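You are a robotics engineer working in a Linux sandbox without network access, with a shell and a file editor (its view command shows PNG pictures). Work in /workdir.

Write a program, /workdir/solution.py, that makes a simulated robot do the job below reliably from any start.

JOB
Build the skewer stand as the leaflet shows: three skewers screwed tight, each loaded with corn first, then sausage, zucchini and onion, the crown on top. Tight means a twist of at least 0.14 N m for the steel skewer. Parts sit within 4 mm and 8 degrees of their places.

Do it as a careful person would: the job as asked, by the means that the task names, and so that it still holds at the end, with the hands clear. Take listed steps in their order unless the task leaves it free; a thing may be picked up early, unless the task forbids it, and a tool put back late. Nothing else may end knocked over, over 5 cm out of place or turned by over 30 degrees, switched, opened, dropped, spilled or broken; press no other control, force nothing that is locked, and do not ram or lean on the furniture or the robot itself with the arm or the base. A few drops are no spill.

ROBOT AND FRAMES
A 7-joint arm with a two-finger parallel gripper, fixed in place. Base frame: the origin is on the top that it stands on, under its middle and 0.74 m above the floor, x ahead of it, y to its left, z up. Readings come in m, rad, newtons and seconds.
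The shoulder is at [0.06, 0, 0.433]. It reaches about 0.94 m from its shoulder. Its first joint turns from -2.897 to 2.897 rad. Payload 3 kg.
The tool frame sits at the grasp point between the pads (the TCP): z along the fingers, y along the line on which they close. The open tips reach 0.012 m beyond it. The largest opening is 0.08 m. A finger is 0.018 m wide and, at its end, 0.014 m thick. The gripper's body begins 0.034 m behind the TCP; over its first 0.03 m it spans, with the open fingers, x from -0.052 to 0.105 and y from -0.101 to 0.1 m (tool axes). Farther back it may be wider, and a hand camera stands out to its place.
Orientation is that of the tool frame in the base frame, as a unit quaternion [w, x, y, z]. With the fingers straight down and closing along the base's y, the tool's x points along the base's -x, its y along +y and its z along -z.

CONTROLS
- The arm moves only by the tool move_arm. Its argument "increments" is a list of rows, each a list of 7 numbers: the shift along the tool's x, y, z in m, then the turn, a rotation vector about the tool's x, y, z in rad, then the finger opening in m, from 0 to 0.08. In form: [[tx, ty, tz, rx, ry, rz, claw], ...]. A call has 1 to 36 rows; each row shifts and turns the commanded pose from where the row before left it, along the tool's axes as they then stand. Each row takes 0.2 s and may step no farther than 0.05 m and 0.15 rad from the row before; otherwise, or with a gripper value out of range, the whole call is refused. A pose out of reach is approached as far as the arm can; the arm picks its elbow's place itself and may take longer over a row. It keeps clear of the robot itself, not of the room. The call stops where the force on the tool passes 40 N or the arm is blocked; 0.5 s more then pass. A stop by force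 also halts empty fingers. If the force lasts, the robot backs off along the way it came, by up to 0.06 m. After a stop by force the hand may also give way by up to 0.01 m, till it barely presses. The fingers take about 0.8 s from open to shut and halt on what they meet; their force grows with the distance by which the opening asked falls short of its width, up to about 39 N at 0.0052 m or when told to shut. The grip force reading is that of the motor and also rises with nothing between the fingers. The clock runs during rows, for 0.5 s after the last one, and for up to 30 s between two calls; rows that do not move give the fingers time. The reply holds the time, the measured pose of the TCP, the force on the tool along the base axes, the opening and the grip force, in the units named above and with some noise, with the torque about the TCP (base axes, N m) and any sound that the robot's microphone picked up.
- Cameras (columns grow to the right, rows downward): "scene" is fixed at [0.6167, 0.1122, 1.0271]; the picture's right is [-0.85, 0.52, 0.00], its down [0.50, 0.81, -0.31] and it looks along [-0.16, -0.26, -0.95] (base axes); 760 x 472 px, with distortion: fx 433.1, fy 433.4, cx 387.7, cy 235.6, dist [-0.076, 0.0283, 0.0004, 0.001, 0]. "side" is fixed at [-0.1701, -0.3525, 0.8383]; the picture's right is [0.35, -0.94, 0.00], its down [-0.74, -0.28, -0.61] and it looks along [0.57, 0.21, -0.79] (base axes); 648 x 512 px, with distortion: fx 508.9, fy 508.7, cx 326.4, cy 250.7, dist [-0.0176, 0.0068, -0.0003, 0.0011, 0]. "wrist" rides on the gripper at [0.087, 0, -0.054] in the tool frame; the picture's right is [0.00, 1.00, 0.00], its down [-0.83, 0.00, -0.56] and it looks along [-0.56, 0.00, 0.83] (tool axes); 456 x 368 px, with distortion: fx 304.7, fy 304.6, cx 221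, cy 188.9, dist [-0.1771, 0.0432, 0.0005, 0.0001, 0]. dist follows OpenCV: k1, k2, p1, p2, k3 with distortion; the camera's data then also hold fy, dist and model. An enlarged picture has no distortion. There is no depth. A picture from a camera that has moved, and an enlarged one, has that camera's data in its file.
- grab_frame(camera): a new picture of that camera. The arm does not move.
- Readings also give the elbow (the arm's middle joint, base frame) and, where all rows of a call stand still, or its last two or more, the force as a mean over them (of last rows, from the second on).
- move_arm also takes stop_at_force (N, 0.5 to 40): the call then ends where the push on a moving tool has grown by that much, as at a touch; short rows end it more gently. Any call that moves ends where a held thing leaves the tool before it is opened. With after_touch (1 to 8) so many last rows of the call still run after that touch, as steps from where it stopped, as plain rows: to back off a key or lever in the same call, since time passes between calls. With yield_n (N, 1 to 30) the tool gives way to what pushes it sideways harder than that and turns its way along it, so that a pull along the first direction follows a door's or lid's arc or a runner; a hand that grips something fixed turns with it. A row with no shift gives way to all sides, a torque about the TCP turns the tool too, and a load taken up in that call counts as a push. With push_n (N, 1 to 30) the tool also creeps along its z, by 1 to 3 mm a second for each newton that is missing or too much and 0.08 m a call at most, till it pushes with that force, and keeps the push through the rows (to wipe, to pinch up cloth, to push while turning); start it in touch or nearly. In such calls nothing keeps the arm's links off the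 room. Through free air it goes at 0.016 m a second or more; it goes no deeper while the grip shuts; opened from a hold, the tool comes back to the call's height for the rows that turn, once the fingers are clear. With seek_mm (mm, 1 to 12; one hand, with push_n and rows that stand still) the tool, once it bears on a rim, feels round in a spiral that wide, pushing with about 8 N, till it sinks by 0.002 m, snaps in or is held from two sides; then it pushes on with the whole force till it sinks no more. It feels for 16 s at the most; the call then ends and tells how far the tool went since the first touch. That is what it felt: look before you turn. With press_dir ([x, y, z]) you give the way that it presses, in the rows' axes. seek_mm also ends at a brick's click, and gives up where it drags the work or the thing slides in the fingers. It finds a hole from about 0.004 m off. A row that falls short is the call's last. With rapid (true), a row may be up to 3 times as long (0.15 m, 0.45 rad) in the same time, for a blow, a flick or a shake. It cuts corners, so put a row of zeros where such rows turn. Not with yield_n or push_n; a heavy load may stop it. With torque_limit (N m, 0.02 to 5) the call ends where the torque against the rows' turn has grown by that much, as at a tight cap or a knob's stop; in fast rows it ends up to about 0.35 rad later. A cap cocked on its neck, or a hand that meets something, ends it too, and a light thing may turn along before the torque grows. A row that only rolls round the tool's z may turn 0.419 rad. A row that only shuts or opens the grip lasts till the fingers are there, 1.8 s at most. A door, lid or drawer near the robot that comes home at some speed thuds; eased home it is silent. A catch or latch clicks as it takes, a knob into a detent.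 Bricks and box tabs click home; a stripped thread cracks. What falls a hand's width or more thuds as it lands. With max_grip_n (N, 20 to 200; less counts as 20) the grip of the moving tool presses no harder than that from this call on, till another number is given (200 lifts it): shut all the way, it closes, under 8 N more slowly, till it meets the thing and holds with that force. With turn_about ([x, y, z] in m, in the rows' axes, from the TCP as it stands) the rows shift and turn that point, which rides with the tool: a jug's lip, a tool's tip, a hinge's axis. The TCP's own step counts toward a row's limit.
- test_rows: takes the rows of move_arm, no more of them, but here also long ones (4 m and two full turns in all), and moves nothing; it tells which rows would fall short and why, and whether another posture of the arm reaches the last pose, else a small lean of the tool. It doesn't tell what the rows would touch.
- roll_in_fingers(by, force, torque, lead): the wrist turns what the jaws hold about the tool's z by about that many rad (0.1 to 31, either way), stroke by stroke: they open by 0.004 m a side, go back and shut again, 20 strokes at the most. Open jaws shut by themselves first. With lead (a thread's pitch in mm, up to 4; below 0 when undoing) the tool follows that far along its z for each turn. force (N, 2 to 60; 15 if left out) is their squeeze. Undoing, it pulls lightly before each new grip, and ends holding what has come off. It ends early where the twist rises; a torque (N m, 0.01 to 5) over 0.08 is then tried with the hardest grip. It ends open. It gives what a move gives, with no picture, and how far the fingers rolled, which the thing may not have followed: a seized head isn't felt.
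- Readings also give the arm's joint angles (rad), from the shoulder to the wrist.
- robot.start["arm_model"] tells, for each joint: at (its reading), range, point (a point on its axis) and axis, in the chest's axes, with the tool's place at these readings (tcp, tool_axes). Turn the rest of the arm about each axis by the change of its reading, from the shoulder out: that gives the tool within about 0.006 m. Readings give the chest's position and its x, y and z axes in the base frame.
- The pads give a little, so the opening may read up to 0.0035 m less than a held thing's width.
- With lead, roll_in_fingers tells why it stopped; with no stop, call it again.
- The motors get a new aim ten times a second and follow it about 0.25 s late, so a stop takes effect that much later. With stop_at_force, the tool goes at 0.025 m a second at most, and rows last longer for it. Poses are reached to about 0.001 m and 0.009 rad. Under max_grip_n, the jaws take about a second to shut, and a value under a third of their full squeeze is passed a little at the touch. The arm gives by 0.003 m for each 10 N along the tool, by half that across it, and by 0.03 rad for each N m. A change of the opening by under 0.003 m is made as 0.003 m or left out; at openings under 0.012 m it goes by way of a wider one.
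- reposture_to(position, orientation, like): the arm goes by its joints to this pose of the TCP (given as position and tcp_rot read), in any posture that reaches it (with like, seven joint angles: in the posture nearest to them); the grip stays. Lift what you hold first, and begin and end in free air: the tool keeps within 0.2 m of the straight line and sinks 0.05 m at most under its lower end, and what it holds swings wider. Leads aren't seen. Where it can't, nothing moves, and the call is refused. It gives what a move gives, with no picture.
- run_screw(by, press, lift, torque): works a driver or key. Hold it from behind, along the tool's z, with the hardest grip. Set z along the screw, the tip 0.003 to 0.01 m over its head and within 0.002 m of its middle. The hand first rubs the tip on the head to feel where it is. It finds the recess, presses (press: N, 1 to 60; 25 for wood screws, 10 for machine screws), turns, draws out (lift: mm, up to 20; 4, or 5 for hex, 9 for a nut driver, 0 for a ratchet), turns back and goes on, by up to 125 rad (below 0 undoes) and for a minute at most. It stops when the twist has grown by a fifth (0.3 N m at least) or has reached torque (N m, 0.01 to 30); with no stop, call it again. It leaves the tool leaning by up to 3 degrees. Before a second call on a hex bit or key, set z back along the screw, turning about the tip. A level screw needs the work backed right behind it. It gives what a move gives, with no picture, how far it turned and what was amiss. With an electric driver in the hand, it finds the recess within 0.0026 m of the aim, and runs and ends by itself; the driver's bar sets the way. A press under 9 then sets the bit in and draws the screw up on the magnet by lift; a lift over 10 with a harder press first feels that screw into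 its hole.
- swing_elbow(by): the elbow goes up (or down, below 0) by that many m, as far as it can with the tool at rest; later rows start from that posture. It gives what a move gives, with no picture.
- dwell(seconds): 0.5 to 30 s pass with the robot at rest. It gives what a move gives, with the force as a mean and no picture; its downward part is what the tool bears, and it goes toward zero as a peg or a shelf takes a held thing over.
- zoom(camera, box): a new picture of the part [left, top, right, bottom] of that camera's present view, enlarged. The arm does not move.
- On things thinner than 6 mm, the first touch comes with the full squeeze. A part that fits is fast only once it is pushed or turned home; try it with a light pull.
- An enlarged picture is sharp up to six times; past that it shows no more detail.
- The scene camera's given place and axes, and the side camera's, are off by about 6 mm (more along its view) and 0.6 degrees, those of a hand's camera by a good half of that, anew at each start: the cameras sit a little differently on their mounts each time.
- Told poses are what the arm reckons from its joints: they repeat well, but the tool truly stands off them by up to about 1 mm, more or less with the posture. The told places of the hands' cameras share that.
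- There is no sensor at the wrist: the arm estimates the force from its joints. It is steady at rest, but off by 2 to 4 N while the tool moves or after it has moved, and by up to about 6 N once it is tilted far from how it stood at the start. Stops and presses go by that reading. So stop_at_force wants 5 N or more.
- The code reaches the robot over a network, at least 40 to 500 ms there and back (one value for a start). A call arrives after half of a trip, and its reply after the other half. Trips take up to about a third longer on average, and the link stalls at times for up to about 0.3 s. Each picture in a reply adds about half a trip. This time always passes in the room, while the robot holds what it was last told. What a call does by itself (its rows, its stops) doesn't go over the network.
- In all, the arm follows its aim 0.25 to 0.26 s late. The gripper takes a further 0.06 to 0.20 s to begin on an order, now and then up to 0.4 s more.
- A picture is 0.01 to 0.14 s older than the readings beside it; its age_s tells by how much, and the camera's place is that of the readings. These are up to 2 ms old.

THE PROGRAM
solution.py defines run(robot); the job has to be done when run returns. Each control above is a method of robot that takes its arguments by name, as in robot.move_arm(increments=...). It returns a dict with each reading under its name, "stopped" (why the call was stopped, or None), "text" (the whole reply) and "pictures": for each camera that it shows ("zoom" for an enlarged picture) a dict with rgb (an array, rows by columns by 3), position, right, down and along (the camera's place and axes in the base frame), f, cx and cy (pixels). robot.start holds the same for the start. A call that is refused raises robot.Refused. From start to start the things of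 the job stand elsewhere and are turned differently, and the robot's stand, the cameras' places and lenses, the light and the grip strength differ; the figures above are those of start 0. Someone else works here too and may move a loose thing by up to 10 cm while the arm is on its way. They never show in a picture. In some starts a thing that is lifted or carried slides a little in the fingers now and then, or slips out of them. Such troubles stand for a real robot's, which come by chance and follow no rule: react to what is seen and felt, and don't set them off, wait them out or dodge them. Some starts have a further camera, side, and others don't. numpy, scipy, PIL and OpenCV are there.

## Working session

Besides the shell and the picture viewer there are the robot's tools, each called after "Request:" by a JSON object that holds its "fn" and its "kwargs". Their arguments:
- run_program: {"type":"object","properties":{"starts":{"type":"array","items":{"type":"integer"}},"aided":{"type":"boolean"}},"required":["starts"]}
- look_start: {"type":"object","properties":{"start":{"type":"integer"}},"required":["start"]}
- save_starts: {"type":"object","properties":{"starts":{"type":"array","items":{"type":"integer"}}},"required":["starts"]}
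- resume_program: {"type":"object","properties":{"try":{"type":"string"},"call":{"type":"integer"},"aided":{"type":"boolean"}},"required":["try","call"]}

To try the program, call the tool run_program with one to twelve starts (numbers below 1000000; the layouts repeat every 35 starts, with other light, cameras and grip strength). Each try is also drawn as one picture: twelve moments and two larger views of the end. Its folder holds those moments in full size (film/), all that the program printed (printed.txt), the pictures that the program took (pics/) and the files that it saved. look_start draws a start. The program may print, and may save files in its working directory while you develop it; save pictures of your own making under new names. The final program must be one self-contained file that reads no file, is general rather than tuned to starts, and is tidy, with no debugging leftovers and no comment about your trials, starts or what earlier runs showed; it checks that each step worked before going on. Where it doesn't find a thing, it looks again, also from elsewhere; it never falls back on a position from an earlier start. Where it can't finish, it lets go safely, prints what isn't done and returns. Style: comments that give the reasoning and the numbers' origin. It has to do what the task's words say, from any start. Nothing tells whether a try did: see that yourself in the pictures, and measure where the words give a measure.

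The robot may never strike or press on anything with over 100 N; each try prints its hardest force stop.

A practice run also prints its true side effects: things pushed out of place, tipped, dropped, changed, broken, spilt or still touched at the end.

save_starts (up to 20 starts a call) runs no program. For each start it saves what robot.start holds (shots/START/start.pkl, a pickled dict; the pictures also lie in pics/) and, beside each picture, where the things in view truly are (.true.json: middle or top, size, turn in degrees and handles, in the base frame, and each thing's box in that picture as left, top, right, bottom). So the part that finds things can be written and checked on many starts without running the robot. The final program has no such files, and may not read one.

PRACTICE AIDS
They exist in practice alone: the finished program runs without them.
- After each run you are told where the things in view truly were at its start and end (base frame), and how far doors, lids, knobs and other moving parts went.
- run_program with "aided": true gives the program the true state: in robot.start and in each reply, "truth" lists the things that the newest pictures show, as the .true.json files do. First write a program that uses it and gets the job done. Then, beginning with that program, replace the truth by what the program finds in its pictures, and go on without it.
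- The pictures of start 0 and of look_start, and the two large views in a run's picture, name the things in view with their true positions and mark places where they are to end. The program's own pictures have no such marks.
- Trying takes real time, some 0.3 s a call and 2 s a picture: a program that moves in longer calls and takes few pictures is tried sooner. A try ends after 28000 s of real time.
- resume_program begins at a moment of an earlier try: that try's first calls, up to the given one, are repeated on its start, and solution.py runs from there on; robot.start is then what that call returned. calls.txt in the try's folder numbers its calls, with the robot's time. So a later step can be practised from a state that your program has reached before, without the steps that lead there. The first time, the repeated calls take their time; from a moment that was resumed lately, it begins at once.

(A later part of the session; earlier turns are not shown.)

Request:
{"fn": "run_program", "kwargs": {"starts": [100,101,102,103,104,105,106,107,108,109,110,111], "aided": true}}

```text
start 100: the program ran to its end; ended at 1164 s after 530 calls; force stops 0; side effects: none; picture: runs/064_start100/film.png
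truly, at the start (base frame, m): skewer pan middle [0.312, -0.366, 0.013], turned -179.0 degrees; corn wheel middle [0.637, -0.245, 0.023], turned -9.0 degrees; sausage slice middle [0.534, -0.043, 0.013], turned -58.0 degrees; zucchini slice middle [0.732, -0.207, 0.011], turned 114.0 degrees; onion slice middle [0.589, -0.601, 0.012], turned -98.0 degrees; corn wheel middle [0.719, -0.328, 0.014], turned 35.0 degrees; sausage slice middle [0.605, -0.389, 0.022], turned 9.0 degrees; zucchini slice middle [0.552, -0.256, 0.02], turned 21.0 degrees; onion slice middle [0.598, -0.531, 0.012], turned 77.0 degrees; corn wheel middle [0.539, -0.118, 0.014], turned 64.0 degrees; sausage slice middle [0.465, -0.332, 0.022], turned 133.0 degrees; zucchini slice middle [0.681, -0.531, 0.011], turned 108.0 degrees; onion slice middle [0.484, -0.392, 0.021], turned 176.0 degrees; skewer crown middle [0.273, -0.105, 0.017], turned -101.0 degrees; steel skewer middle [0.142, -0.334, 0.078], turned 158.0 degrees; steel skewer middle [0.117, -0.414, 0.078], turned 140.0 degrees
truly, at the end (base frame, m): skewer pan middle [0.312, -0.366, 0.013], turned -180.0 degrees; corn wheel middle [0.637, -0.245, 0.023], turned -9.0 degrees; sausage slice middle [0.534, -0.043, 0.013], turned -58.0 degrees; zucchini slice middle [0.732, -0.207, 0.011], turned 114.0 degrees; onion slice middle [0.589, -0.601, 0.012], turned -98.0 degrees; corn wheel middle [0.719, -0.328, 0.014], turned 35.0 degrees; sausage slice middle [0.605, -0.389, 0.022], turned 9.0 degrees; zucchini slice middle [0.552, -0.256, 0.02], turned 21.0 degrees; onion slice middle [0.598, -0.531, 0.012], turned 77.0 degrees; corn wheel middle [0.539, -0.118, 0.014], turned 64.0 degrees; sausage slice middle [0.465, -0.332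, 0.022], turned 133.0 degrees; zucchini slice middle [0.681, -0.531, 0.011], turned 108.0 degrees; onion slice middle [0.484, -0.392, 0.021], turned 176.0 degrees; skewer crown middle [0.273, -0.105, 0.017], turned -101.0 degrees; steel skewer middle [0.312, -0.419, 0.092], turned -174.0 degrees; steel skewer middle [0.276, -0.356, 0.092], turned -136.0 degrees
Try 1 to screw on skewer 1 failed: stopped in row 4: the held thing left the tool; the commanded pose is now the measured one
Try 1 to screw on skewer 3 failed: stopped in row 14: the held thing left the tool; the commanded pose is now the measured one
Try 2 to screw on skewer 3 failed: the skewer is not between the fingers
Try 3 to screw on skewer 3 failed: the skewer is not where it was
Try 4 to screw on skewer 3 failed: the skewer is not where it was
Try 5 to screw on skewer 3 failed: the skewer is not where it was
Try 6 to screw on skewer 3 failed: the skewer does not look as it should
Try 7 to screw on skewer 3 failed: the skewer is not where it was
Try 8 to screw on skewer 3 failed: the skewer is not where it was
Not done: screw on skewer 3, tighten skewer 3, put corn on skewer 1, put corn on skewer 2, put corn on skewer 3, put sausage on skewer 1, put sausage on skewer 2, put sausage on skewer 3, put zucchini on skewer 1, put zucchini on skewer 2, put zucchini on skewer 3, put onion on skewer 1, put onion on skewer 2, put onion on skewer 3, put the crown on.

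start 101: the program ran to its end; ended at 1081 s after 594 calls; force stops 0; side effects: none; picture: runs/064_start101/film.png
truly, at the start (base frame, m): skewer pan middle [0.33, -0.313, 0.013], turned 180.0 degrees; corn wheel middle [0.679, -0.07, 0.014], turned 152.0 degrees; sausage slice middle [0.553, -0.196, 0.022], turned 137.0 degrees; zucchini slice middle [0.3, -0.133, 0.011], turned 115.0 degrees; onion slice middle [0.604, -0.567, 0.012], turned -73.0 degrees; corn wheel middle [0.72, -0.173, 0.014], turned -57.0 degrees; sausage slice middle [0.556, -0.409, 0.022], turned 87.0 degrees; zucchini slice middle [0.337, -0.451, 0.011], turned -167.0 degrees; onion slice middle [0.725, -0.333, 0.012], turned -152.0 degrees; corn wheel middle [0.486, -0.345, 0.023], turned -79.0 degrees; sausage slice middle [0.726, -0.52, 0.013], turned 152.0 degrees; zucchini slice middle [0.465, -0.071, 0.011], turned -122.0 degrees; onion slice middle [0.48, -0.446, 0.021], turned -49.0 degrees; skewer crown middle [0.135, -0.193, 0.017], turned -168.0 degrees; steel skewer middle [0.211, -0.422, 0.078], turned 170.0 degrees; steel skewer middle [0.14, -0.44, 0.078], turned 162.0 degrees
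truly, at the end (base frame, m): skewer pan middle [0.332, -0.309, 0.013], turned 180.0 degrees; corn wheel middle [0.369, -0.299, 0.046], turned 62.0 degrees; sausage slice middle [0.332, -0.363, 0.073], turned -102.0 degrees; zucchini slice middle [0.332, -0.363, 0.097], turned -126.0 degrees; onion slice middle [0.331, -0.363, 0.12], turned 151.0 degrees; corn wheel middle [0.332, -0.363, 0.046], turned 48.0 degrees; sausage slice middle [0.296, -0.299, 0.073], turned 74.0 degrees; zucchini slice middle [0.296, -0.3, 0.097], turned -85.0 degrees; onion slice middle [0.369, -0.3, 0.12], turned -137.0 degrees; corn wheel middle [0.296, -0.3, 0.046], turned -70.0 degrees; sausage slice middle [0.368, -0.299, 0.073], turned 77.0 degrees; zucchini slice middle [0.369, -0.3, 0.097], turned -92.0 degrees; onion slice middle [0.296, -0.3, 0.12], turned 34.0 degrees; skewer crown middle [0.332, -0.332, 0.149], turned 179.0 degrees; steel skewer middle [0.296, -0.3, 0.092], turned 42.0 degrees; steel skewer middle [0.332, -0.363, 0.092], turned -48.0 degrees
The stand is built.

start 102: the program ran to its end; ended at 1014 s after 556 calls; force stops 0; side effects: none; picture: runs/064_start102/film.png
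truly, at the start (base frame, m): skewer pan middle [0.275, -0.31, 0.013], turned -179.0 degrees; corn wheel middle [0.347, -0.135, 0.014], turned 165.0 degrees; sausage slice middle [0.544, -0.491, 0.018], turned 27.0 degrees; zucchini slice middle [0.451, -0.094, 0.011], turned 27.0 degrees; onion slice middle [0.667, -0.195, 0.012], turned 126.0 degrees; corn wheel middle [0.435, -0.216, 0.023], turned 168.0 degrees; sausage slice middle [0.528, -0.405, 0.022], turned 100.0 degrees; zucchini slice middle [0.585, -0.363, 0.02], turned 95.0 degrees; onion slice middle [0.672, -0.327, 0.012], turned 77.0 degrees; corn wheel middle [0.572, -0.58, 0.014], turned -82.0 degrees; sausage slice middle [0.303, -0.443, 0.013], turned 81.0 degrees; zucchini slice middle [0.586, -0.205, 0.02], turned 20.0 degrees; onion slice middle [0.43, -0.445, 0.021], turned -49.0 degrees; skewer crown middle [0.053, -0.222, 0.017], turned -160.0 degrees; steel skewer middle [0.14, -0.458, 0.078], turned -171.0 degrees; steel skewer middle [0.059, -0.405, 0.078], turned 164.0 degrees
truly, at the end (base frame, m): skewer pan middle [0.275, -0.309, 0.013], turned -178.0 degrees; corn wheel middle [0.277, -0.362, 0.046], turned 122.0 degrees; sausage slice middle [0.311, -0.298, 0.073], turned -111.0 degrees; zucchini slice middle [0.239, -0.301, 0.097], turned 51.0 degrees; onion slice middle [0.311, -0.298, 0.12], turned 1.0 degrees; corn wheel middle [0.238, -0.3, 0.046], turned -179.0 degrees; sausage slice middle [0.277, -0.363, 0.073], turned -122.0 degrees; zucchini slice middle [0.278, -0.362, 0.097], turned 128.0 degrees; onion slice middle [0.277, -0.363, 0.12], turned 176.0 degrees; corn wheel middle [0.311, -0.298, 0.046], turned -88.0 degrees; sausage slice middle [0.239, -0.3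, 0.073], turned 152.0 degrees; zucchini slice middle [0.311, -0.299, 0.097], turned -142.0 degrees; onion slice middle [0.238, -0.301, 0.12], turned 13.0 degrees; skewer crown middle [0.284, -0.314, 0.149], turned -58.0 degrees; steel skewer middle [0.239, -0.3, 0.092], turned 27.0 degrees; steel skewer middle [0.277, -0.362, 0.092], turned -51.0 degrees
Try 1 to put sausage on skewer 2 failed: the sausage does not look as it should
The stand is built.

start 103: the program ran to its end; ended at 1132 s after 564 calls; force stops 0; side effects: none; picture: runs/064_start103/film.png
truly, at the start (base frame, m): skewer pan middle [0.402, 0.099, 0.013], turned -134.0 degrees; corn wheel middle [0.267, 0.224, 0.014], turned -118.0 degrees; sausage slice middle [0.469, 0.478, 0.013], turned 110.0 degrees; zucchini slice middle [0.643, 0.314, 0.02], turned 137.0 degrees; onion slice middle [0.814, 0.204, 0.012], turned 64.0 degrees; corn wheel middle [0.433, 0.323, 0.02], turned -173.0 degrees; sausage slice middle [0.361, 0.407, 0.013], turned 126.0 degrees; zucchini slice middle [0.562, 0.189, 0.02], turned -90.0 degrees; onion slice middle [0.654, 0.443, 0.012], turned 13.0 degrees; corn wheel middle [0.61, 0.109, 0.023], turned 73.0 degrees; sausage slice middle [0.468, -0.028, 0.013], turned -38.0 degrees; zucchini slice middle [0.584, 0.365, 0.02], turned -48.0 degrees; onion slice middle [0.711, 0.218, 0.021], turned 78.0 degrees; skewer crown middle [0.268, -0.008, 0.017], turned -134.0 degrees; steel skewer middle [0.394, -0.088, 0.078], turned -124.0 degrees; steel skewer middle [0.351, -0.121, 0.078], turned -149.0 degrees
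truly, at the end (base frame, m): skewer pan middle [0.4, 0.101, 0.013], turned -135.0 degrees; corn wheel middle [0.368, 0.081, 0.046], turned -102.0 degrees; sausage slice middle [0.419, 0.133, 0.073], turned 139.0 degrees; zucchini slice middle [0.419, 0.133, 0.097], turned 167.0 degrees; onion slice middle [0.439, 0.063, 0.12], turned -153.0 degrees; corn wheel middle [0.419, 0.133, 0.046], turned -143.0 degrees; sausage slice middle [0.438, 0.064, 0.073], turned 82.0 degrees; zucchini slice middle [0.368, 0.081, 0.097], turned -112.0 degrees; onion slice middle [0.419, 0.133, 0.12], turned 133.0 degrees; corn wheel middle [0.438, 0.064, 0.046], turned -114.0 degrees; sausage slice middle [0.368, 0.081, 0.073], turned 21.0 degrees; zucchini slice middle [0.439, 0.063, 0.097], turned 96.0 degrees; onion slice middle [0.368, 0.082, 0.12], turned -26.0 degrees; skewer crown middle [0.415, 0.085, 0.149], turned -135.0 degrees; steel skewer middle [0.368, 0.081, 0.092], turned -63.0 degrees; steel skewer middle [0.439, 0.063, 0.092], turned -74.0 degrees
The stand is built.

start 104: the program ran to its end; ended at 1105 s after 508 calls; force stops 0; side effects: none; picture: runs/064_start104/film.png
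truly, at the start (base frame, m): skewer pan middle [0.339, 0.11, 0.013], turned 38.0 degrees; corn wheel middle [0.656, 0.227, 0.023], turned 112.0 degrees; sausage slice middle [0.796, 0.223, 0.013], turned -42.0 degrees; zucchini slice middle [0.59, 0.405, 0.011], turned -140.0 degrees; onion slice middle [0.703, 0.152, 0.019], turned -85.0 degrees; corn wheel middle [0.51, 0.289, 0.023], turned -122.0 degrees; sausage slice middle [0.458, -0.042, 0.013], turned 154.0 degrees; zucchini slice middle [0.421, 0.252, 0.02], turned -155.0 degrees; onion slice middle [0.502, 0.059, 0.012], turned -21.0 degrees; corn wheel middle [0.359, 0.397, 0.014], turned -17.0 degrees; sausage slice middle [0.703, 0.315, 0.013], turned 92.0 degrees; zucchini slice middle [0.51, 0.493, 0.011], turned 89.0 degrees; onion slice middle [0.534, 0.207, 0.021], turned 177.0 degrees; skewer crown middle [0.24, -0.031, 0.017], turned -138.0 degrees; steel skewer middle [0.381, -0.089, 0.078], turned -153.0 degrees; steel skewer middle [0.327, -0.132, 0.078], turned -111.0 degrees
truly, at the end (base frame, m): skewer pan middle [0.336, 0.11, 0.013], turned 36.0 degrees; corn wheel middle [0.656, 0.227, 0.023], turned 112.0 degrees; sausage slice middle [0.796, 0.223, 0.013], turned -42.0 degrees; zucchini slice middle [0.59, 0.405, 0.011], turned -140.0 degrees; onion slice middle [0.703, 0.152, 0.019], turned -85.0 degrees; corn wheel middle [0.51, 0.289, 0.023], turned -122.0 degrees; sausage slice middle [0.458, -0.042, 0.013], turned 154.0 degrees; zucchini slice middle [0.421, 0.252, 0.02], turned -155.0 degrees; onion slice middle [0.502, 0.059, 0.012], turned -21.0 degrees; corn wheel middle [0.359, 0.397, 0.014], turned -17.0 degrees; sausage slice middle [0.703, 0.315, 0.013], turned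 92.0 degrees; zucchini slice middle [0.51, 0.493, 0.011], turned 89.0 degrees; onion slice middle [0.534, 0.207, 0.021], turned 177.0 degrees; skewer crown middle [0.24, -0.031, 0.017], turned -138.0 degrees; steel skewer middle [0.381, 0.057, 0.028], turned -152.0 degrees; steel skewer middle [0.313, 0.081, 0.092], turned -52.0 degrees
Try 1 to screw on skewer 1 failed: stopped in row 7: the held thing left the tool; the commanded pose is now the measured one
Try 1 to screw on skewer 2 failed: stopped in row 4: the held thing left the tool; the commanded pose is now the measured one
Try 2 to screw on skewer 2 failed: the skewer is not between the fingers
Try 3 to screw on skewer 2 failed: stopped in row 8: the held thing left the tool; the commanded pose is now the measured one
Try 4 to screw on skewer 2 failed: the skewer is not between the fingers
Try 5 to screw on skewer 2 failed: the skewer is not between the fingers
Try 6 to screw on skewer 2 failed: the skewer is not between the fingers
Try 7 to screw on skewer 2 failed: the skewer is not between the fingers
Try 8 to screw on skewer 2 failed: the skewer is not between the fingers
Try 1 to take the hand away failed: there is no clear way
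Try 2 to take the hand away failed: there is no clear way
Try 3 to take the hand away failed: there is no clear way
Try 4 to take the hand away failed: there is no clear way
Try 5 to take the hand away failed: there is no clear way
Try 6 to take the hand away failed: there is no clear way
Try 7 to take the hand away failed: there is no clear way
Try 8 to take the hand away failed: there is no clear way
Not done: screw on skewer 2, tighten skewer 2, screw on skewer 3, tighten skewer 3, put corn on skewer 1, put corn on skewer 2, put corn on skewer 3, put sausage on skewer 1, put sausage on skewer 2, put sausage on skewer 3, put zucchini on skewer 1, put zucchini on skewer 2, put zucchini on skewer 3, put onion on skewer 1, put onion on skewer 2, put onion on skewer 3, put the crown on.

start 105: the program ran to its end; ended at 1095 s after 562 calls; force stops 0; side effects: none; picture: runs/064_start105/film.png
truly, at the start (base frame, m): skewer pan middle [0.311, -0.214, 0.013], turned -178.0 degrees; corn wheel middle [0.707, -0.281, 0.014], turned -23.0 degrees; sausage slice middle [0.471, -0.276, 0.022], turned 126.0 degrees; zucchini slice middle [0.465, -0.035, 0.011], turned 60.0 degrees; onion slice middle [0.632, -0.387, 0.019], turned -56.0 degrees; corn wheel middle [0.524, 0.043, 0.014], turned 74.0 degrees; sausage slice middle [0.675, -0.047, 0.013], turned -151.0 degrees; zucchini slice middle [0.236, -0.06, 0.011], turned 119.0 degrees; onion slice middle [0.615, -0.163, 0.021], turned 67.0 degrees; corn wheel middle [0.481, -0.198, 0.023], turned 106.0 degrees; sausage slice middle [0.385, -0.068, 0.013], turned 84.0 degrees; zucchini slice middle [0.325, -0.352, 0.011], turned 179.0 degrees; onion slice middle [0.573, -0.042, 0.012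], turned -84.0 degrees; skewer crown middle [0.102, -0.22, 0.017], turned 171.0 degrees; steel skewer middle [0.259, -0.351, 0.078], turned -152.0 degrees; steel skewer middle [0.13, -0.308, 0.078], turned -179.0 degrees
truly, at the end (base frame, m): skewer pan middle [0.312, -0.211, 0.013], turned -178.0 degrees; corn wheel middle [0.348, -0.201, 0.046], turned -81.0 degrees; sausage slice middle [0.314, -0.264, 0.073], turned 162.0 degrees; zucchini slice middle [0.348, -0.2, 0.097], turned 10.0 degrees; onion slice middle [0.348, -0.2, 0.12], turned -69.0 degrees; corn wheel middle [0.313, -0.264, 0.046], turned 91.0 degrees; sausage slice middle [0.348, -0.2, 0.073], turned 118.0 degrees; zucchini slice middle [0.313, -0.264, 0.097], turned 6.0 degrees; onion slice middle [0.275, -0.203, 0.12], turned 113.0 degrees; corn wheel middle [0.275, -0.203, 0.046], turned 138.0 degrees; sausage slice middle [0.276, -0.203, 0.073], turned 6.0 degrees; zucchini slice middle [0.276, -0.203, 0.097], turned -102.0 degrees; onion slice middle [0.314, -0.265, 0.12], turned -127.0 degrees; skewer crown middle [0.312, -0.233, 0.149], turned -178.0 degrees; steel skewer middle [0.275, -0.203, 0.092], turned -76.0 degrees; steel skewer middle [0.314, -0.265, 0.092], turned -102.0 degrees
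Try 1 to screw on skewer 3 failed: stopped in row 4: the held thing left the tool; the commanded pose is now the measured one
The stand is built.

start 106: the program ran to its end; ended at 943 s after 550 calls; force stops 0; side effects: none; picture: runs/064_start106/film.png
truly, at the start (base frame, m): skewer pan middle [0.214, -0.361, 0.013], turned -178.0 degrees; corn wheel middle [0.604, -0.125, 0.014], turned -86.0 degrees; sausage slice middle [0.362, -0.224, 0.022], turned 36.0 degrees; zucchini slice middle [0.623, -0.416, 0.011], turned 179.0 degrees; onion slice middle [0.49, -0.135, 0.012], turned -133.0 degrees; corn wheel middle [0.282, -0.208, 0.014], turned 39.0 degrees; sausage slice middle [0.561, -0.463, 0.022], turned 44.0 degrees; zucchini slice middle [0.512, -0.229, 0.02], turned 60.0 degrees; onion slice middle [0.578, -0.3, 0.017], turned -179.0 degrees; corn wheel middle [0.324, -0.085, 0.014], turned -58.0 degrees; sausage slice middle [0.537, -0.542, 0.013], turned 153.0 degrees; zucchini slice middle [0.461, -0.432, 0.02], turned 85.0 degrees; onion slice middle [0.475, -0.304, 0.021], turned 154.0 degrees; skewer crown middle [-0.011, -0.311, 0.017], turned -168.0 degrees; steel skewer middle [0.068, -0.425, 0.078], turned 163.0 degrees; steel skewer middle [0.006, -0.417, 0.078], turned 158.0 degrees
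truly, at the end (base frame, m): skewer pan middle [0.214, -0.358, 0.013], turned -179.0 degrees; corn wheel middle [0.25, -0.347, 0.046], turned 140.0 degrees; sausage slice middle [0.178, -0.35, 0.073], turned 98.0 degrees; zucchini slice middle [0.25, -0.348, 0.097], turned -78.0 degrees; onion slice middle [0.215, -0.411, 0.12], turned -11.0 degrees; corn wheel middle [0.178, -0.35, 0.046], turned -19.0 degrees; sausage slice middle [0.215, -0.412, 0.073], turned 106.0 degrees; zucchini slice middle [0.216, -0.411, 0.097], turned -130.0 degrees; onion slice middle [0.25, -0.347, 0.12], turned -163.0 degrees; corn wheel middle [0.215, -0.411, 0.046], turned 64.0 degrees; sausage slice middle [0.25, -0.348, 0.073], turned 47.0 degrees; zucchini slice middle [0.178, -0.35, 0.097], turned 177.0 degrees; onion slice middle [0.178, -0.35, 0.12], turned 141.0 degrees; skewer crown middle [0.214, -0.381, 0.149], turned -178.0 degrees; steel skewer middle [0.177, -0.349, 0.092], turned -75.0 degrees; steel skewer middle [0.215, -0.412, 0.092], turned -65.0 degrees
The stand is built.

start 107: the program ran to its end; ended at 76 s after 52 calls; force stops 0; side effects: none; picture: runs/064_start107/film.png
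truly, at the start (base frame, m): skewer pan middle [0.42, 0.047, 0.013], turned -135.0 degrees; corn wheel middle [0.63, 0.394, 0.014], turned -60.0 degrees; sausage slice middle [0.826, 0.053, 0.013], turned -176.0 degrees; zucchini slice middle [0.599, 0.282, 0.02], turned 29.0 degrees; onion slice middle [0.678, 0.197, 0.021], turned -118.0 degrees; corn wheel middle [0.607, 0.064, 0.023], turned 179.0 degrees; sausage slice middle [0.293, 0.243, 0.013], turned 33.0 degrees; zucchini slice middle [0.526, 0.435, 0.011], turned 20.0 degrees; onion slice middle [0.541, 0.237, 0.021], turned 38.0 degrees; corn wheel middle [0.286, 0.005, 0.014], turned 133.0 degrees; sausage slice middle [0.47, -0.088, 0.013], turned -176.0 degrees; zucchini slice middle [0.548, 0.142, 0.02], turned 17.0 degrees; onion slice middle [0.733, 0.285, 0.012], turned -179.0 degrees; skewer crown middle [0.327, -0.081, 0.017], turned -123.0 degrees; steel skewer middle [0.409, -0.12, 0.078], turned -120.0 degrees; steel skewer middle [0.35, -0.183, 0.078], turned -138.0 degrees
truly, at the end (base frame, m): skewer pan middle [0.42, 0.047, 0.013], turned -135.0 degrees; corn wheel middle [0.63, 0.394, 0.014], turned -60.0 degrees; sausage slice middle [0.826, 0.053, 0.013], turned -176.0 degrees; zucchini slice middle [0.599, 0.282, 0.02], turned 29.0 degrees; onion slice middle [0.678, 0.197, 0.021], turned -118.0 degrees; corn wheel middle [0.607, 0.064, 0.023], turned 179.0 degrees; sausage slice middle [0.293, 0.243, 0.013], turned 33.0 degrees; zucchini slice middle [0.526, 0.435, 0.011], turned 20.0 degrees; onion slice middle [0.541, 0.237, 0.021], turned 38.0 degrees; corn wheel middle [0.286, 0.005, 0.014], turned 133.0 degrees; sausage slice middle [0.47, -0.088, 0.013], turned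 -176.0 degrees; zucchini slice middle [0.548, 0.142, 0.02], turned 17.0 degrees; onion slice middle [0.733, 0.285, 0.012], turned -179.0 degrees; skewer crown middle [0.327, -0.081, 0.017], turned -123.0 degrees; steel skewer middle [0.409, -0.12, 0.078], turned -120.0 degrees; steel skewer middle [0.35, -0.183, 0.078], turned -138.0 degrees
Try 1 to screw on skewer 1 failed: there is no way to reach the skewer
Try 2 to screw on skewer 1 failed: the pan is nowhere to be seen
Try 3 to screw on skewer 1 failed: the pan is nowhere to be seen
Try 4 to screw on skewer 1 failed: the pan is nowhere to be seen
Try 5 to screw on skewer 1 failed: the pan is nowhere to be seen
Try 6 to screw on skewer 1 failed: the pan is nowhere to be seen
Try 7 to screw on skewer 1 failed: the pan is nowhere to be seen
Try 8 to screw on skewer 1 failed: the pan is nowhere to be seen
Try 1 to take the hand away failed: there is no clear way
Try 2 to take the hand away failed: there is no clear way
Try 3 to take the hand away failed: there is no clear way
Try 4 to take the hand away failed: there is no clear way
Try 5 to take the hand away failed: there is no clear way
Try 6 to take the hand away failed: there is no clear way
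Try 7 to take the hand away failed: there is no clear way
Try 8 to take the hand away failed: there is no clear way
Not done: screw on skewer 1, tighten skewer 1, screw on skewer 2, tighten skewer 2, screw on skewer 3, tighten skewer 3, put corn on skewer 1, put corn on skewer 2, put corn on skewer 3, put sausage on skewer 1, put sausage on skewer 2, put sausage on skewer 3, put zucchini on skewer 1, put zucchini on skewer 2, put zucchini on skewer 3, put onion on skewer 1, put onion on skewer 2, put onion on skewer 3, put the crown on.

start 108: the program ran to its end; ended at 1154 s after 649 calls; force stops 0; side effects: none; picture: runs/064_start108/film.png
truly, at the start (base frame, m): skewer pan middle [0.28, -0.313, 0.013], turned 180.0 degrees; corn wheel middle [0.591, -0.26, 0.023], turned -168.0 degrees; sausage slice middle [0.471, -0.379, 0.022], turned 180.0 degrees; zucchini slice middle [0.673, -0.431, 0.011], turned -149.0 degrees; onion slice middle [0.587, -0.433, 0.021], turned 38.0 degrees; corn wheel middle [0.286, -0.161, 0.014], turned 100.0 degrees; sausage slice middle [0.609, -0.574, 0.013], turned -57.0 degrees; zucchini slice middle [0.553, -0.339, 0.02], turned 68.0 degrees; onion slice middle [0.418, -0.219, 0.021], turned 123.0 degrees; corn wheel middle [0.368, -0.044, 0.014], turned 117.0 degrees; sausage slice middle [0.681, -0.305, 0.013], turned -16.0 degrees; zucchini slice middle [0.657, -0.161, 0.011], turned -7.0 degrees; onion slice middle [0.254, -0.452, 0.012], turned -110.0 degrees; skewer crown middle [0.075, -0.235, 0.017], turned 180.0 degrees; steel skewer middle [0.114, -0.416, 0.078], turned -167.0 degrees; steel skewer middle [0.074, -0.466, 0.078], turned 169.0 degrees
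truly, at the end (base frame, m): skewer pan middle [0.281, -0.312, 0.013], turned 180.0 degrees; corn wheel middle [0.317, -0.302, 0.046], turned 42.0 degrees; sausage slice middle [0.244, -0.302, 0.073], turned 173.0 degrees; zucchini slice middle [0.28, -0.365, 0.097], turned -52.0 degrees; onion slice middle [0.318, -0.302, 0.12], turned 60.0 degrees; corn wheel middle [0.245, -0.302, 0.046], turned 137.0 degrees; sausage slice middle [0.317, -0.302, 0.073], turned 85.0 degrees; zucchini slice middle [0.244, -0.302, 0.097], turned -66.0 degrees; onion slice middle [0.28, -0.365, 0.12], turned -126.0 degrees; corn wheel middle [0.281, -0.365, 0.046], turned -124.0 degrees; sausage slice middle [0.281, -0.365, 0.073], turned 75.0 degrees; zucchini slice middle [0.317, -0.302, 0.097], turned -133.0 degrees; onion slice middle [0.245, -0.302, 0.12], turned -67.0 degrees; skewer crown middle [0.28, -0.333, 0.149], turned 180.0 degrees; steel skewer middle [0.245, -0.302, 0.092], turned 94.0 degrees; steel skewer middle [0.281, -0.365, 0.092], turned -34.0 degrees
Try 1 to put onion on skewer 2 failed: stopped in row 6: the held thing left the tool; the commanded pose is now the measured one
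pull onion [0.0627 0.0646 0.    ]
Try 2 to put onion on skewer 2 failed: the onion has slid in the fingers
Try 1 to put onion on skewer 3 failed: the onion is not where it was
Try 2 to put onion on skewer 3 failed: the onion does not look as it should
pull onion None
The stand is built.

start 109: the program ran to its end; ended at 1241 s after 608 calls; force stops 0; side effects: none; picture: runs/064_start109/film.png
truly, at the start (base frame, m): skewer pan middle [0.338, -0.161, 0.013], turned -175.0 degrees; corn wheel middle [0.637, -0.101, 0.023], turned 162.0 degrees; sausage slice middle [0.713, 0.029, 0.013], turned 1.0 degrees; zucchini slice middle [0.388, 0.113, 0.011], turned -152.0 degrees; onion slice middle [0.632, -0.18, 0.021], turned -58.0 degrees; corn wheel middle [0.66, 0.093, 0.014], turned 164.0 degrees; sausage slice middle [0.393, -0.309, 0.013], turned -150.0 degrees; zucchini slice middle [0.674, -0.423, 0.011], turned 129.0 degrees; onion slice middle [0.725, -0.293, 0.012], turned 150.0 degrees; corn wheel middle [0.591, -0.369, 0.014], turned 54.0 degrees; sausage slice middle [0.722, -0.147, 0.013], turned -32.0 degrees; zucchini slice middle [0.328, 0.02, 0.011], turned -71.0 degrees; onion slice middle [0.614, -0.277, 0.021], turned 96.0 degrees; skewer crown middle [0.174, -0.194, 0.017], turned 172.0 degrees; steel skewer middle [0.26, -0.306, 0.078], turned -151.0 degrees; steel skewer middle [0.191, -0.279, 0.078], turned -165.0 degrees
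truly, at the end (base frame, m): skewer pan middle [0.339, -0.157, 0.013], turned -174.0 degrees; corn wheel middle [0.302, -0.152, 0.046], turned -164.0 degrees; sausage slice middle [0.374, -0.143, 0.073], turned -56.0 degrees; zucchini slice middle [0.345, -0.21, 0.097], turned 169.0 degrees; onion slice middle [0.302, -0.152, 0.12], turned -22.0 degrees; corn wheel middle [0.346, -0.211, 0.046], turned -77.0 degrees; sausage slice middle [0.302, -0.152, 0.073], turned -84.0 degrees; zucchini slice middle [0.374, -0.144, 0.097], turned 114.0 degrees; onion slice middle [0.374, -0.144, 0.12], turned -141.0 degrees; corn wheel middle [0.374, -0.144, 0.046], turned 52.0 degrees; sausage slice middle [0.346, -0.211, 0.073], turned 73.0 degrees; zucchini slice middle [0.302, -0.151, 0.097], turned -50.0 degrees; onion slice middle [0.345, -0.211, 0.12], turned -159.0 degrees; skewer crown middle [0.342, -0.178, 0.149], turned -174.0 degrees; steel skewer middle [0.302, -0.152, 0.092], turned -63.0 degrees; steel skewer middle [0.345, -0.21, 0.092], turned -114.0 degrees
Try 1 to put onion on skewer 3 failed: stopped in row 6: the held thing left the tool; the commanded pose is now the measured one
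The stand is built.

start 110: the program ran to its end; ended at 1374 s after 674 calls; force stops 0; side effects: none; picture: runs/064_start110/film.png
truly, at the start (base frame, m): skewer pan middle [0.322, 0.11, 0.013], turned -141.0 degrees; corn wheel middle [0.694, 0.416, 0.014], turned 125.0 degrees; sausage slice middle [0.779, 0.318, 0.013], turned -66.0 degrees; zucchini slice middle [0.506, 0.054, 0.011], turned 131.0 degrees; onion slice middle [0.663, 0.339, 0.021], turned 91.0 degrees; corn wheel middle [0.389, 0.481, 0.014], turned 2.0 degrees; sausage slice middle [0.452, 0.285, 0.022], turned -24.0 degrees; zucchini slice middle [0.787, 0.158, 0.011], turned 64.0 degrees; onion slice middle [0.666, 0.189, 0.021], turned -131.0 degrees; corn wheel middle [0.485, 0.436, 0.014], turned 30.0 degrees; sausage slice middle [0.496, 0.232, 0.022], turned 128.0 degrees; zucchini slice middle [0.528, 0.322, 0.02], turned -168.0 degrees; onion slice middle [0.597, 0.107, 0.021], turned -155.0 degrees; skewer crown middle [0.369, -0.281, 0.017], turned -174.0 degrees; steel skewer middle [0.406, -0.018, 0.078], turned -127.0 degrees; steel skewer middle [0.283, -0.043, 0.078], turned -118.0 degrees
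truly, at the end (base frame, m): skewer pan middle [0.32, 0.113, 0.013], turned -141.0 degrees; corn wheel middle [0.342, 0.144, 0.046], turned -54.0 degrees; sausage slice middle [0.342, 0.144, 0.073], turned 112.0 degrees; zucchini slice middle [0.285, 0.099, 0.097], turned 154.0 degrees; onion slice middle [0.342, 0.144, 0.12], turned 72.0 degrees; corn wheel middle [0.353, 0.072, 0.046], turned 49.0 degrees; sausage slice middle [0.354, 0.071, 0.073], turned -36.0 degrees; zucchini slice middle [0.342, 0.144, 0.097], turned 4.0 degrees; onion slice middle [0.353, 0.071, 0.12], turned -71.0 degrees; corn wheel middle [0.285, 0.098, 0.046], turned -81.0 degrees; sausage slice middle [0.285, 0.098, 0.073], turned -176.0 degrees; zucchini slice middle [0.353, 0.072, 0.097], turned -123.0 degrees; onion slice middle [0.285, 0.098, 0.12], turned 118.0 degrees; skewer crown middle [0.333, 0.096, 0.149], turned -141.0 degrees; steel skewer middle [0.285, 0.098, 0.092], turned -67.0 degrees; steel skewer middle [0.353, 0.072, 0.092], turned -57.0 degrees
Try 1 to put onion on skewer 2 failed: the onion does not look as it should
Try 1 to put the crown on failed: there is no way to put the crown on
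The stand is built.

start 111: the program ran to its end; ended at 1174 s after 576 calls; force stops 0; side effects: none; picture: runs/064_start111/film.png
truly, at the start (base frame, m): skewer pan middle [0.223, -0.344, 0.013], turned -174.0 degrees; corn wheel middle [0.385, -0.366, 0.023], turned 63.0 degrees; sausage slice middle [0.503, -0.542, 0.013], turned 51.0 degrees; zucchini slice middle [0.606, -0.243, 0.011], turned 159.0 degrees; onion slice middle [0.578, -0.554, 0.012], turned 112.0 degrees; corn wheel middle [0.445, -0.094, 0.014], turned 30.0 degrees; sausage slice middle [0.566, -0.161, 0.013], turned 85.0 degrees; zucchini slice middle [0.62, -0.397, 0.011], turned -29.0 degrees; onion slice middle [0.475, -0.24, 0.021], turned -169.0 degrees; corn wheel middle [0.266, -0.136, 0.014], turned 110.0 degrees; sausage slice middle [0.609, -0.313, 0.013], turned -154.0 degrees; zucchini slice middle [0.534, -0.347, 0.02], turned -37.0 degrees; onion slice middle [0.4, -0.284, 0.021], turned 42.0 degrees; skewer crown middle [-0.015, -0.328, 0.017], turned 174.0 degrees; steel skewer middle [0.064, -0.419, 0.078], turned -176.0 degrees; steel skewer middle [0.016, -0.418, 0.078], turned 175.0 degrees
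truly, at the end (base frame, m): skewer pan middle [0.223, -0.342, 0.013], turned -174.0 degrees; corn wheel middle [0.385, -0.366, 0.023], turned 63.0 degrees; sausage slice middle [0.503, -0.542, 0.013], turned 51.0 degrees; zucchini slice middle [0.606, -0.243, 0.011], turned 159.0 degrees; onion slice middle [0.578, -0.554, 0.012], turned 112.0 degrees; corn wheel middle [0.445, -0.094, 0.014], turned 30.0 degrees; sausage slice middle [0.566, -0.161, 0.013], turned 85.0 degrees; zucchini slice middle [0.62, -0.397, 0.011], turned -29.0 degrees; onion slice middle [0.475, -0.24, 0.021], turned -169.0 degrees; corn wheel middle [0.266, -0.136, 0.014], turned 110.0 degrees; sausage slice middle [0.609, -0.313, 0.013], turned -154.0 degrees; zucchini slice middle [0.534, -0.347, 0.02], turned -37.0 degrees; onion slice middle [0.4, -0.284, 0.021], turned 42.0 degrees; skewer crown middle [-0.015, -0.328, 0.017], turned 174.0 degrees; steel skewer middle [0.186, -0.336, 0.092], turned -82.0 degrees; steel skewer middle [0.15, -0.448, 0.009], turned -94.0 degrees
Try 1 to screw on skewer 2 failed: stopped in row 9: the held thing left the tool; the commanded pose is now the measured one
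Try 1 to screw on skewer 3 failed: the skewer is not between the fingers
Try 2 to screw on skewer 3 failed: the skewer does not look as it should
Try 3 to screw on skewer 3 failed: the skewer is not between the fingers
Try 4 to screw on skewer 3 failed: the skewer is not between the fingers
Try 5 to screw on skewer 3 failed: the skewer does not look as it should
Try 6 to screw on skewer 3 failed: the skewer is not between the fingers
Try 7 to screw on skewer 3 failed: the skewer is not between the fingers
Try 8 to screw on skewer 3 failed: the skewer is not between the fingers
Not done: screw on skewer 3, tighten skewer 3, put corn on skewer 1, put corn on skewer 2, put corn on skewer 3, put sausage on skewer 1, put sausage on skewer 2, put sausage on skewer 3, put zucchini on skewer 1, put zucchini on skewer 2, put zucchini on skewer 3, put onion on skewer 1, put onion on skewer 2, put onion on skewer 3, put the crown on.
```

```bash
cd /workdir; for s in 100 104 111 107; do echo "=== $s"; grep -v "elbow\|twist " runs/064_start$s/trace.txt | head -48 | cut -c1-190; done
```

```text
=== 100
58/90 surveyed; seat [-0.3 -0.6  1.7] pan [ 0.3122 -0.3779] true-est [-0.1  0.2  0. ] tilt 0 {'skewer': [1.0, 1.0, 1.0], 'corn': [1.0, 1.0, 1.0], 'sausage': [1.0, 1.0, 1.0], 'zucchini': [1.0
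58/90 SCREW_ON 0
63/102   locate 2 skewer True [ 0.141 -0.335  0.   ] tilt 0 true-est [1.3 0.9 0. ] tilt 0
67/108   ! stopped in row 4: the held thing left the tool z 0.1924 F [0.9, -2.2, 0.3]
>> Try 1 to screw on skewer 1 failed: stopped in row 4: the held thing left the tool; the commanded pose is now the measured one
81/128   follow_pan [-0.1 -0.2] -0.04 deg true-est [0.1 0.5 0. ] tilt 0
81/128 SCREW_ON 0
86/137   locate 2 skewer True [ 0.116 -0.415  0.   ] tilt 0 true-est [0.7 0.7 0. ] tilt 0
93/148   held o 0.0056 ref-est [0.  0.2 0. ] now-ref [-0.6  0.2 -0. ] 0.0 deg s0.98 true-est [-0.1  0.7 -0. ] tilt 0
98/156   ! stopped in row 14: touch z 0.1532 F [4.1, -2.7, -2.3]
98/156   sink off [-0.4  0.5] -> [ 0.3 -0.8] z 0.0172
104/197   skewer [(0.092, -114.0, 0)]
104/197 TIGHTEN 0
113/208   follow_pan [-0.6  0.2] 0.01 deg true-est [0.8 0.2 0. ] tilt 0
150/272   follow_pan [0.4 0.6] -0.35 deg true-est [ 0.2 -0.4  0. ] tilt 0
150/272   skewer [(0.092, -136.0, 0)]
150/272 SCREW_ON 1
155/279   locate 2 skewer True [ 0.139 -0.34   0.   ] tilt 0 true-est [0.6 0.7 0. ] tilt 0
162/289   held o 0.0056 ref-est [ 0.1 -0.3  0. ] now-ref [0.2 0.5 0. ] 0.0 deg s0.92 true-est [ 0.2 -0.1  0.4] tilt 0
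164/295   ! stopped in row 20: touch z 0.1532 F [0.7, 0.6, 2.3]
164/295   sink off [0.  0.2] -> [ 0.3 -0.1] z 0.0175
175/380   skewer [(0.092, -153.0, 0)]
175/380 TIGHTEN 1
183/390   follow_pan [-0.1  0.3] 0.02 deg true-est [ 0.3 -0.4  0. ] tilt 0
219/450   follow_pan [ 0.3 -0. ] 0.05 deg true-est [ 0.  -0.4  0. ] tilt 0
219/450   skewer [(0.092, -174.0, 0)]
219/450 SCREW_ON 2
224/458   locate 2 skewer True [ 0.015 -0.305  0.   ] tilt 0 true-est [261.1 -50.8  14. ] tilt 0
230/467   ! stopped in row 14: the held thing left the tool z 0.331 F [1.2, 1.1, -0.6]
>> Try 1 to screw on skewer 3 failed: stopped in row 14: the held thing left the tool; the commanded pose is now the measured one
276/580   follow_pan [-0.2 -0.2] -0.02 deg true-est [ 0.2 -0.2  0. ] tilt 0
276/580 SCREW_ON 2
320/691   locate 2 skewer True [ 0.144 -0.402  0.   ] tilt 0 true-est [132.4  45.8  14. ] tilt 0
>> Try 2 to screw on skewer 3 failed: the skewer is not between the fingers
334/709   follow_pan [0.3 0.1] 0.04 deg true-est [-0.1 -0.3  0. ] tilt 0
334/709 SCREW_ON 2
>> Try 3 to screw on skewer 3 failed: the skewer is not where it was
346/725   follow_pan [-0.1 -0.1] -0.04 deg true-est [-0.1 -0.3  0. ] tilt 0
346/725 SCREW_ON 2
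>> Try 4 to screw on skewer 3 failed: the skewer is not where it was
387/824   follow_pan [-0.2 -0. ] 0.03 deg true-est [ 0.2 -0.2  0. ] tilt 0
387/824 SCREW_ON 2
>> Try 5 to screw on skewer 3 failed: the skewer is not where it was
427/920   follow_pan [0.1 0.1] 0.00 deg true-est [ 0.1 -0.3  0. ] tilt 0
427/920 SCREW_ON 2
461/1004   locate 2 skewer False [ 0.144 -0.394  0.   ] tilt 0 true-est [131.9  38.   14. ] tilt 0
>> Try 6 to screw on skewer 3 failed: the skewer does not look as it should
471/1017   follow_pan [0.  0.1] -0.03 deg true-est [ 0.  -0.4  0. ] tilt 0
=== 104
58/94 surveyed; seat [-1.   0.4 -5.5] pan [0.3322 0.1192] true-est [-0.4  0.   0. ] tilt 0 {'skewer': [1.0, 1.0, 1.0], 'corn': [1.0, 1.0, 1.0], 'sausage': [1.0, 1.0, 1.0], 'zucchini': [1.0, 
58/94 SCREW_ON 0
60/103   reposture from [ 0.21 -0.36  0.21  2.64  0.09  0.85  0.43]
67/112   locate 2 skewer True [ 0.381 -0.089  0.   ] tilt 0 true-est [-0.2 -0.1  0. ] tilt 0
73/121   ! stopped in row 7: the held thing left the tool heard: thud z 0.3311 F [-0.1, -0.5, 0.6]
>> Try 1 to screw on skewer 1 failed: stopped in row 7: the held thing left the tool; the commanded pose is now the measured one
118/230   follow_pan [0.2 0.2] -0.07 deg true-est [-0.6 -0.1  0. ] tilt 0
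118/230 SCREW_ON 0
123/242   locate 2 skewer True [ 0.327 -0.132  0.   ] tilt 0 true-est [-0.3 -0.   0. ] tilt 0
130/253   held o 0.0057 ref-est [ 0.2 -0.1  0.1] now-ref [0.4 0.1 0.2] 0.0 deg s0.88 true-est [-0.1 -0.4  0.4] tilt 0
135/260   ! stopped in row 14: touch z 0.1532 F [0.3, 1.9, -2.6]
135/260   sink off [ 0.2 -0.1] -> [-0.5 -0.3] z 0.0168
149/351   skewer [(0.092, -31.0, 0)]
149/351 TIGHTEN 0
157/362   follow_pan [-0.4 -0. ] -0.24 deg true-est [-0.9  0.1  0. ] tilt 0
193/425   follow_pan [-1.7  0.4] -1.06 deg true-est [-1.  -0.1  0. ] tilt 0
193/425   skewer [(0.092, -52.0, 0)]
193/425 SCREW_ON 1
198/433   locate 2 skewer True [ 0.269 -0.151  0.   ] tilt 0 true-est [ 43.8 231.7  14. ] tilt 0
202/439   ! stopped in row 4: the held thing left the tool z 0.1904 F [-0.9, 2.1, -1.6]
>> Try 1 to screw on skewer 2 failed: stopped in row 4: the held thing left the tool; the commanded pose is now the measured one
215/466   follow_pan [-0.2  0.1] -0.08 deg true-est [-0.7 -0.3  0. ] tilt 0
215/466 SCREW_ON 1
216/469   reposture from [ 2.42  0.77 -2.03  2.59  0.77  1.1  -1.59]
223/482   locate 2 skewer True [ 0.411 -0.005  0.   ] tilt 0 true-est [-29.6  61.7 -50. ] tilt 79
>> Try 2 to screw on skewer 2 failed: the skewer is not between the fingers
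237/501   follow_pan [ 0.3 -0.1] 0.00 deg true-est [-1.  -0.1  0. ] tilt 0
237/501 SCREW_ON 1
242/509   locate 2 skewer True [ 0.281 -0.156  0.   ] tilt 0 true-est [ 31.8 236.8  14. ] tilt 0
248/517   ! stopped in row 8: the held thing left the tool heard: thud z 0.3317 F [-0.9, 0.7, 0.1]
>> Try 3 to screw on skewer 2 failed: stopped in row 8: the held thing left the tool; the commanded pose is now the measured one
293/633   follow_pan [-0.1  0.1] 0.04 deg true-est [-1.  -0.3  0. ] tilt 0
293/633 SCREW_ON 1
298/642   locate 2 skewer True [ 0.411 -0.003  0.   ] tilt 0 true-est [-29.6  60.3 -50. ] tilt 79
>> Try 4 to screw on skewer 2 failed: the skewer is not between the fingers
312/662   follow_pan [-0.1 -0.1] 0.01 deg true-est [-0.9 -0.2  0. ] tilt 0
312/662 SCREW_ON 1
347/748   locate 2 skewer True [ 0.408 -0.     0.   ] tilt 0 true-est [-26.6  57.3 -50. ] tilt 79
>> Try 5 to screw on skewer 2 failed: the skewer is not between the fingers
361/768   follow_pan [0.2 0.1] -0.19 deg true-est [-1.1 -0.3  0. ] tilt 0
361/768 SCREW_ON 1
396/854   locate 2 skewer True [ 0.406 -0.003  0.   ] tilt 0 true-est [-25.   60.3 -50. ] tilt 79
>> Try 6 to screw on skewer 2 failed: the skewer is not between the fingers
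410/873   follow_pan [0. 0.] -0.02 deg true-est [-1.1 -0.3  0. ] tilt 0
410/873 SCREW_ON 1
453/990   locate 2 skewer True [ 0.409 -0.002  0.   ] tilt 0 true-est [-28.1  58.7 -50. ] tilt 79
>> Try 7 to screw on skewer 2 failed: the skewer is not between the fingers
467/1009   follow_pan [-0.  0.] 0.11 deg true-est [-1.1 -0.3  0. ] tilt 0
=== 111
56/84 surveyed; seat [-0.6 -0.3 -0.9] pan [ 0.2244 -0.3556] true-est [-0.1 -0.   0. ] tilt 0 {'skewer': [1.0, 1.0, 1.0, 0.1], 'corn': [1.0, 1.0, 1.0], 'sausage': [1.0, 1.0, 1.0], 'zucchini':
56/84 SCREW_ON 0
61/97   locate 2 skewer True [ 0.064 -0.419  0.   ] tilt 0 true-est [0.3 0.1 0. ] tilt 0
69/110   held o 0.0056 ref-est [0.  0.2 0. ] now-ref [-0.7  0.2  0. ] 0.0 deg s0.94 true-est [-0.6  0.5  0.1] tilt 0
71/115   ! stopped in row 17: touch z 0.1529 F [-0.6, -2.7, -4.6]
71/115   sink off [-0.1 -0. ] -> [ 0.1 -0. ] z 0.0172
77/156   skewer [(0.092, -60.0, 0)]
77/156 TIGHTEN 0
85/165   follow_pan [-0.5  0.4] -0.31 deg true-est [ 0.4 -0.4  0. ] tilt 0
121/224   follow_pan [0.1 1.4] -0.71 deg true-est [ 0.2 -0.8  0. ] tilt 0
121/224   skewer [(0.092, -82.0, 0)]
121/224 SCREW_ON 1
126/230   locate 2 skewer True [ 0.015 -0.418  0.   ] tilt 0 true-est [ 0.6 -0.1  0. ] tilt 0
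132/238   ! stopped in row 9: the held thing left the tool heard: thud z 0.331 F [-2.7, -2.7, -2.1]
>> Try 1 to screw on skewer 2 failed: stopped in row 9: the held thing left the tool; the commanded pose is now the measured one
168/321   follow_pan [ 0.2 -0.1] -0.07 deg true-est [ 0.  -0.8  0. ] tilt 0
168/321 SCREW_ON 1
173/328   locate 2 skewer True [-0.019 -0.485  0.   ] tilt 0 true-est [169.5  37.4 -69. ] tilt 95
180/337   held o 0.0056 ref-est [0.7 0.2 0. ] now-ref [-0.2  0.1 -0. ] 0.0 deg s0.96 true-est [-41.8  58.4 -18.8] tilt 0
185/344   ! stopped in row 13: touch z 0.153 F [-0.3, -5.6, -5.1]
185/344   sink off [0.6 0. ] -> [ 0.5 -0.6] z 0.0172
191/384   skewer []
191/384 TIGHTEN 1
199/394   follow_pan [-0.3 -0.5] -0.32 deg true-est [ 0.6 -0.1  0. ] tilt 0
235/453   follow_pan [0.8 1.4] 0.63 deg true-est [-0.1 -0.4  0. ] tilt 0
235/453   skewer []
235/453 SCREW_ON 2
240/459   locate 2 skewer True [ 0.09  -0.435  0.   ] tilt 0 true-est [ 60.2 -13.3 -69. ] tilt 95
>> Try 1 to screw on skewer 3 failed: the skewer is not between the fingers
254/476   follow_pan [ 0.2 -0.2] -0.04 deg true-est [-0.3 -0.2  0. ] tilt 0
254/476 SCREW_ON 2
259/482   locate 2 skewer False [ 0.089 -0.433  0.   ] tilt 0 true-est [ 61.4 -15.5 -69. ] tilt 95
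>> Try 2 to screw on skewer 3 failed: the skewer does not look as it should
269/494   follow_pan [-0.2  0.1] -0.02 deg true-est [-0.1 -0.3  0. ] tilt 0
269/494 SCREW_ON 2
307/588   locate 2 skewer True [ 0.091 -0.427  0.   ] tilt 0 true-est [ 59.4 -20.5 -69. ] tilt 95
>> Try 3 to screw on skewer 3 failed: the skewer is not between the fingers
321/605   follow_pan [0.  0.1] 0.07 deg true-est [-0.1 -0.4  0. ] tilt 0
321/605 SCREW_ON 2
361/704   locate 2 skewer True [ 0.089 -0.424  0.   ] tilt 0 true-est [ 60.7 -24.3 -69. ] tilt 95
>> Try 4 to screw on skewer 3 failed: the skewer is not between the fingers
375/721   follow_pan [0.1 0.2] 0.10 deg true-est [-0.2 -0.6  0. ] tilt 0
375/721 SCREW_ON 2
413/818   locate 2 skewer False [ 0.087 -0.428  0.   ] tilt 0 true-est [ 62.9 -19.6 -69. ] tilt 95
>> Try 5 to screw on skewer 3 failed: the skewer does not look as it should
423/830   follow_pan [ 0.  -0.2] -0.07 deg true-est [-0.3 -0.5  0. ] tilt 0
423/830 SCREW_ON 2
463/931   locate 2 skewer True [ 0.076 -0.442  0.   ] tilt 0 true-est [ 73.6  -5.5 -69. ] tilt 95
=== 107
38/52 surveyed; seat [1.9 3.4 2. ] pan [0.4279 0.0387] true-est [ 0.3 -0.   0. ] tilt 0 {'skewer': [1.0, 1.0, 0.9, 0.3, 0.0], 'corn': [], 'sausage': [], 'zucchini': [0.0], 'onion': [0.1, 0.2
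38/52 SCREW_ON 0
>> Try 1 to screw on skewer 1 failed: there is no way to reach the skewer
>> Try 2 to screw on skewer 1 failed: the pan is nowhere to be seen
>> Try 3 to screw on skewer 1 failed: the pan is nowhere to be seen
>> Try 4 to screw on skewer 1 failed: the pan is nowhere to be seen
>> Try 5 to screw on skewer 1 failed: the pan is nowhere to be seen
>> Try 6 to screw on skewer 1 failed: the pan is nowhere to be seen
>> Try 7 to screw on skewer 1 failed: the pan is nowhere to be seen
>> Try 8 to screw on skewer 1 failed: the pan is nowhere to be seen
>> Try 1 to take the hand away failed: there is no clear way
>> Try 2 to take the hand away failed: there is no clear way
>> Try 3 to take the hand away failed: there is no clear way
>> Try 4 to take the hand away failed: there is no clear way
>> Try 5 to take the hand away failed: there is no clear way
>> Try 6 to take the hand away failed: there is no clear way
>> Try 7 to take the hand away failed: there is no clear way
>> Try 8 to take the hand away failed: there is no clear way
>> Not done: screw on skewer 1, tighten skewer 1, screw on skewer 2, tighten skewer 2, screw on skewer 3, tighten skewer 3, put corn on skewer 1, put corn on skewer 2, put corn on skewer 3, 
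52/52 END real 109 cpu 26
```

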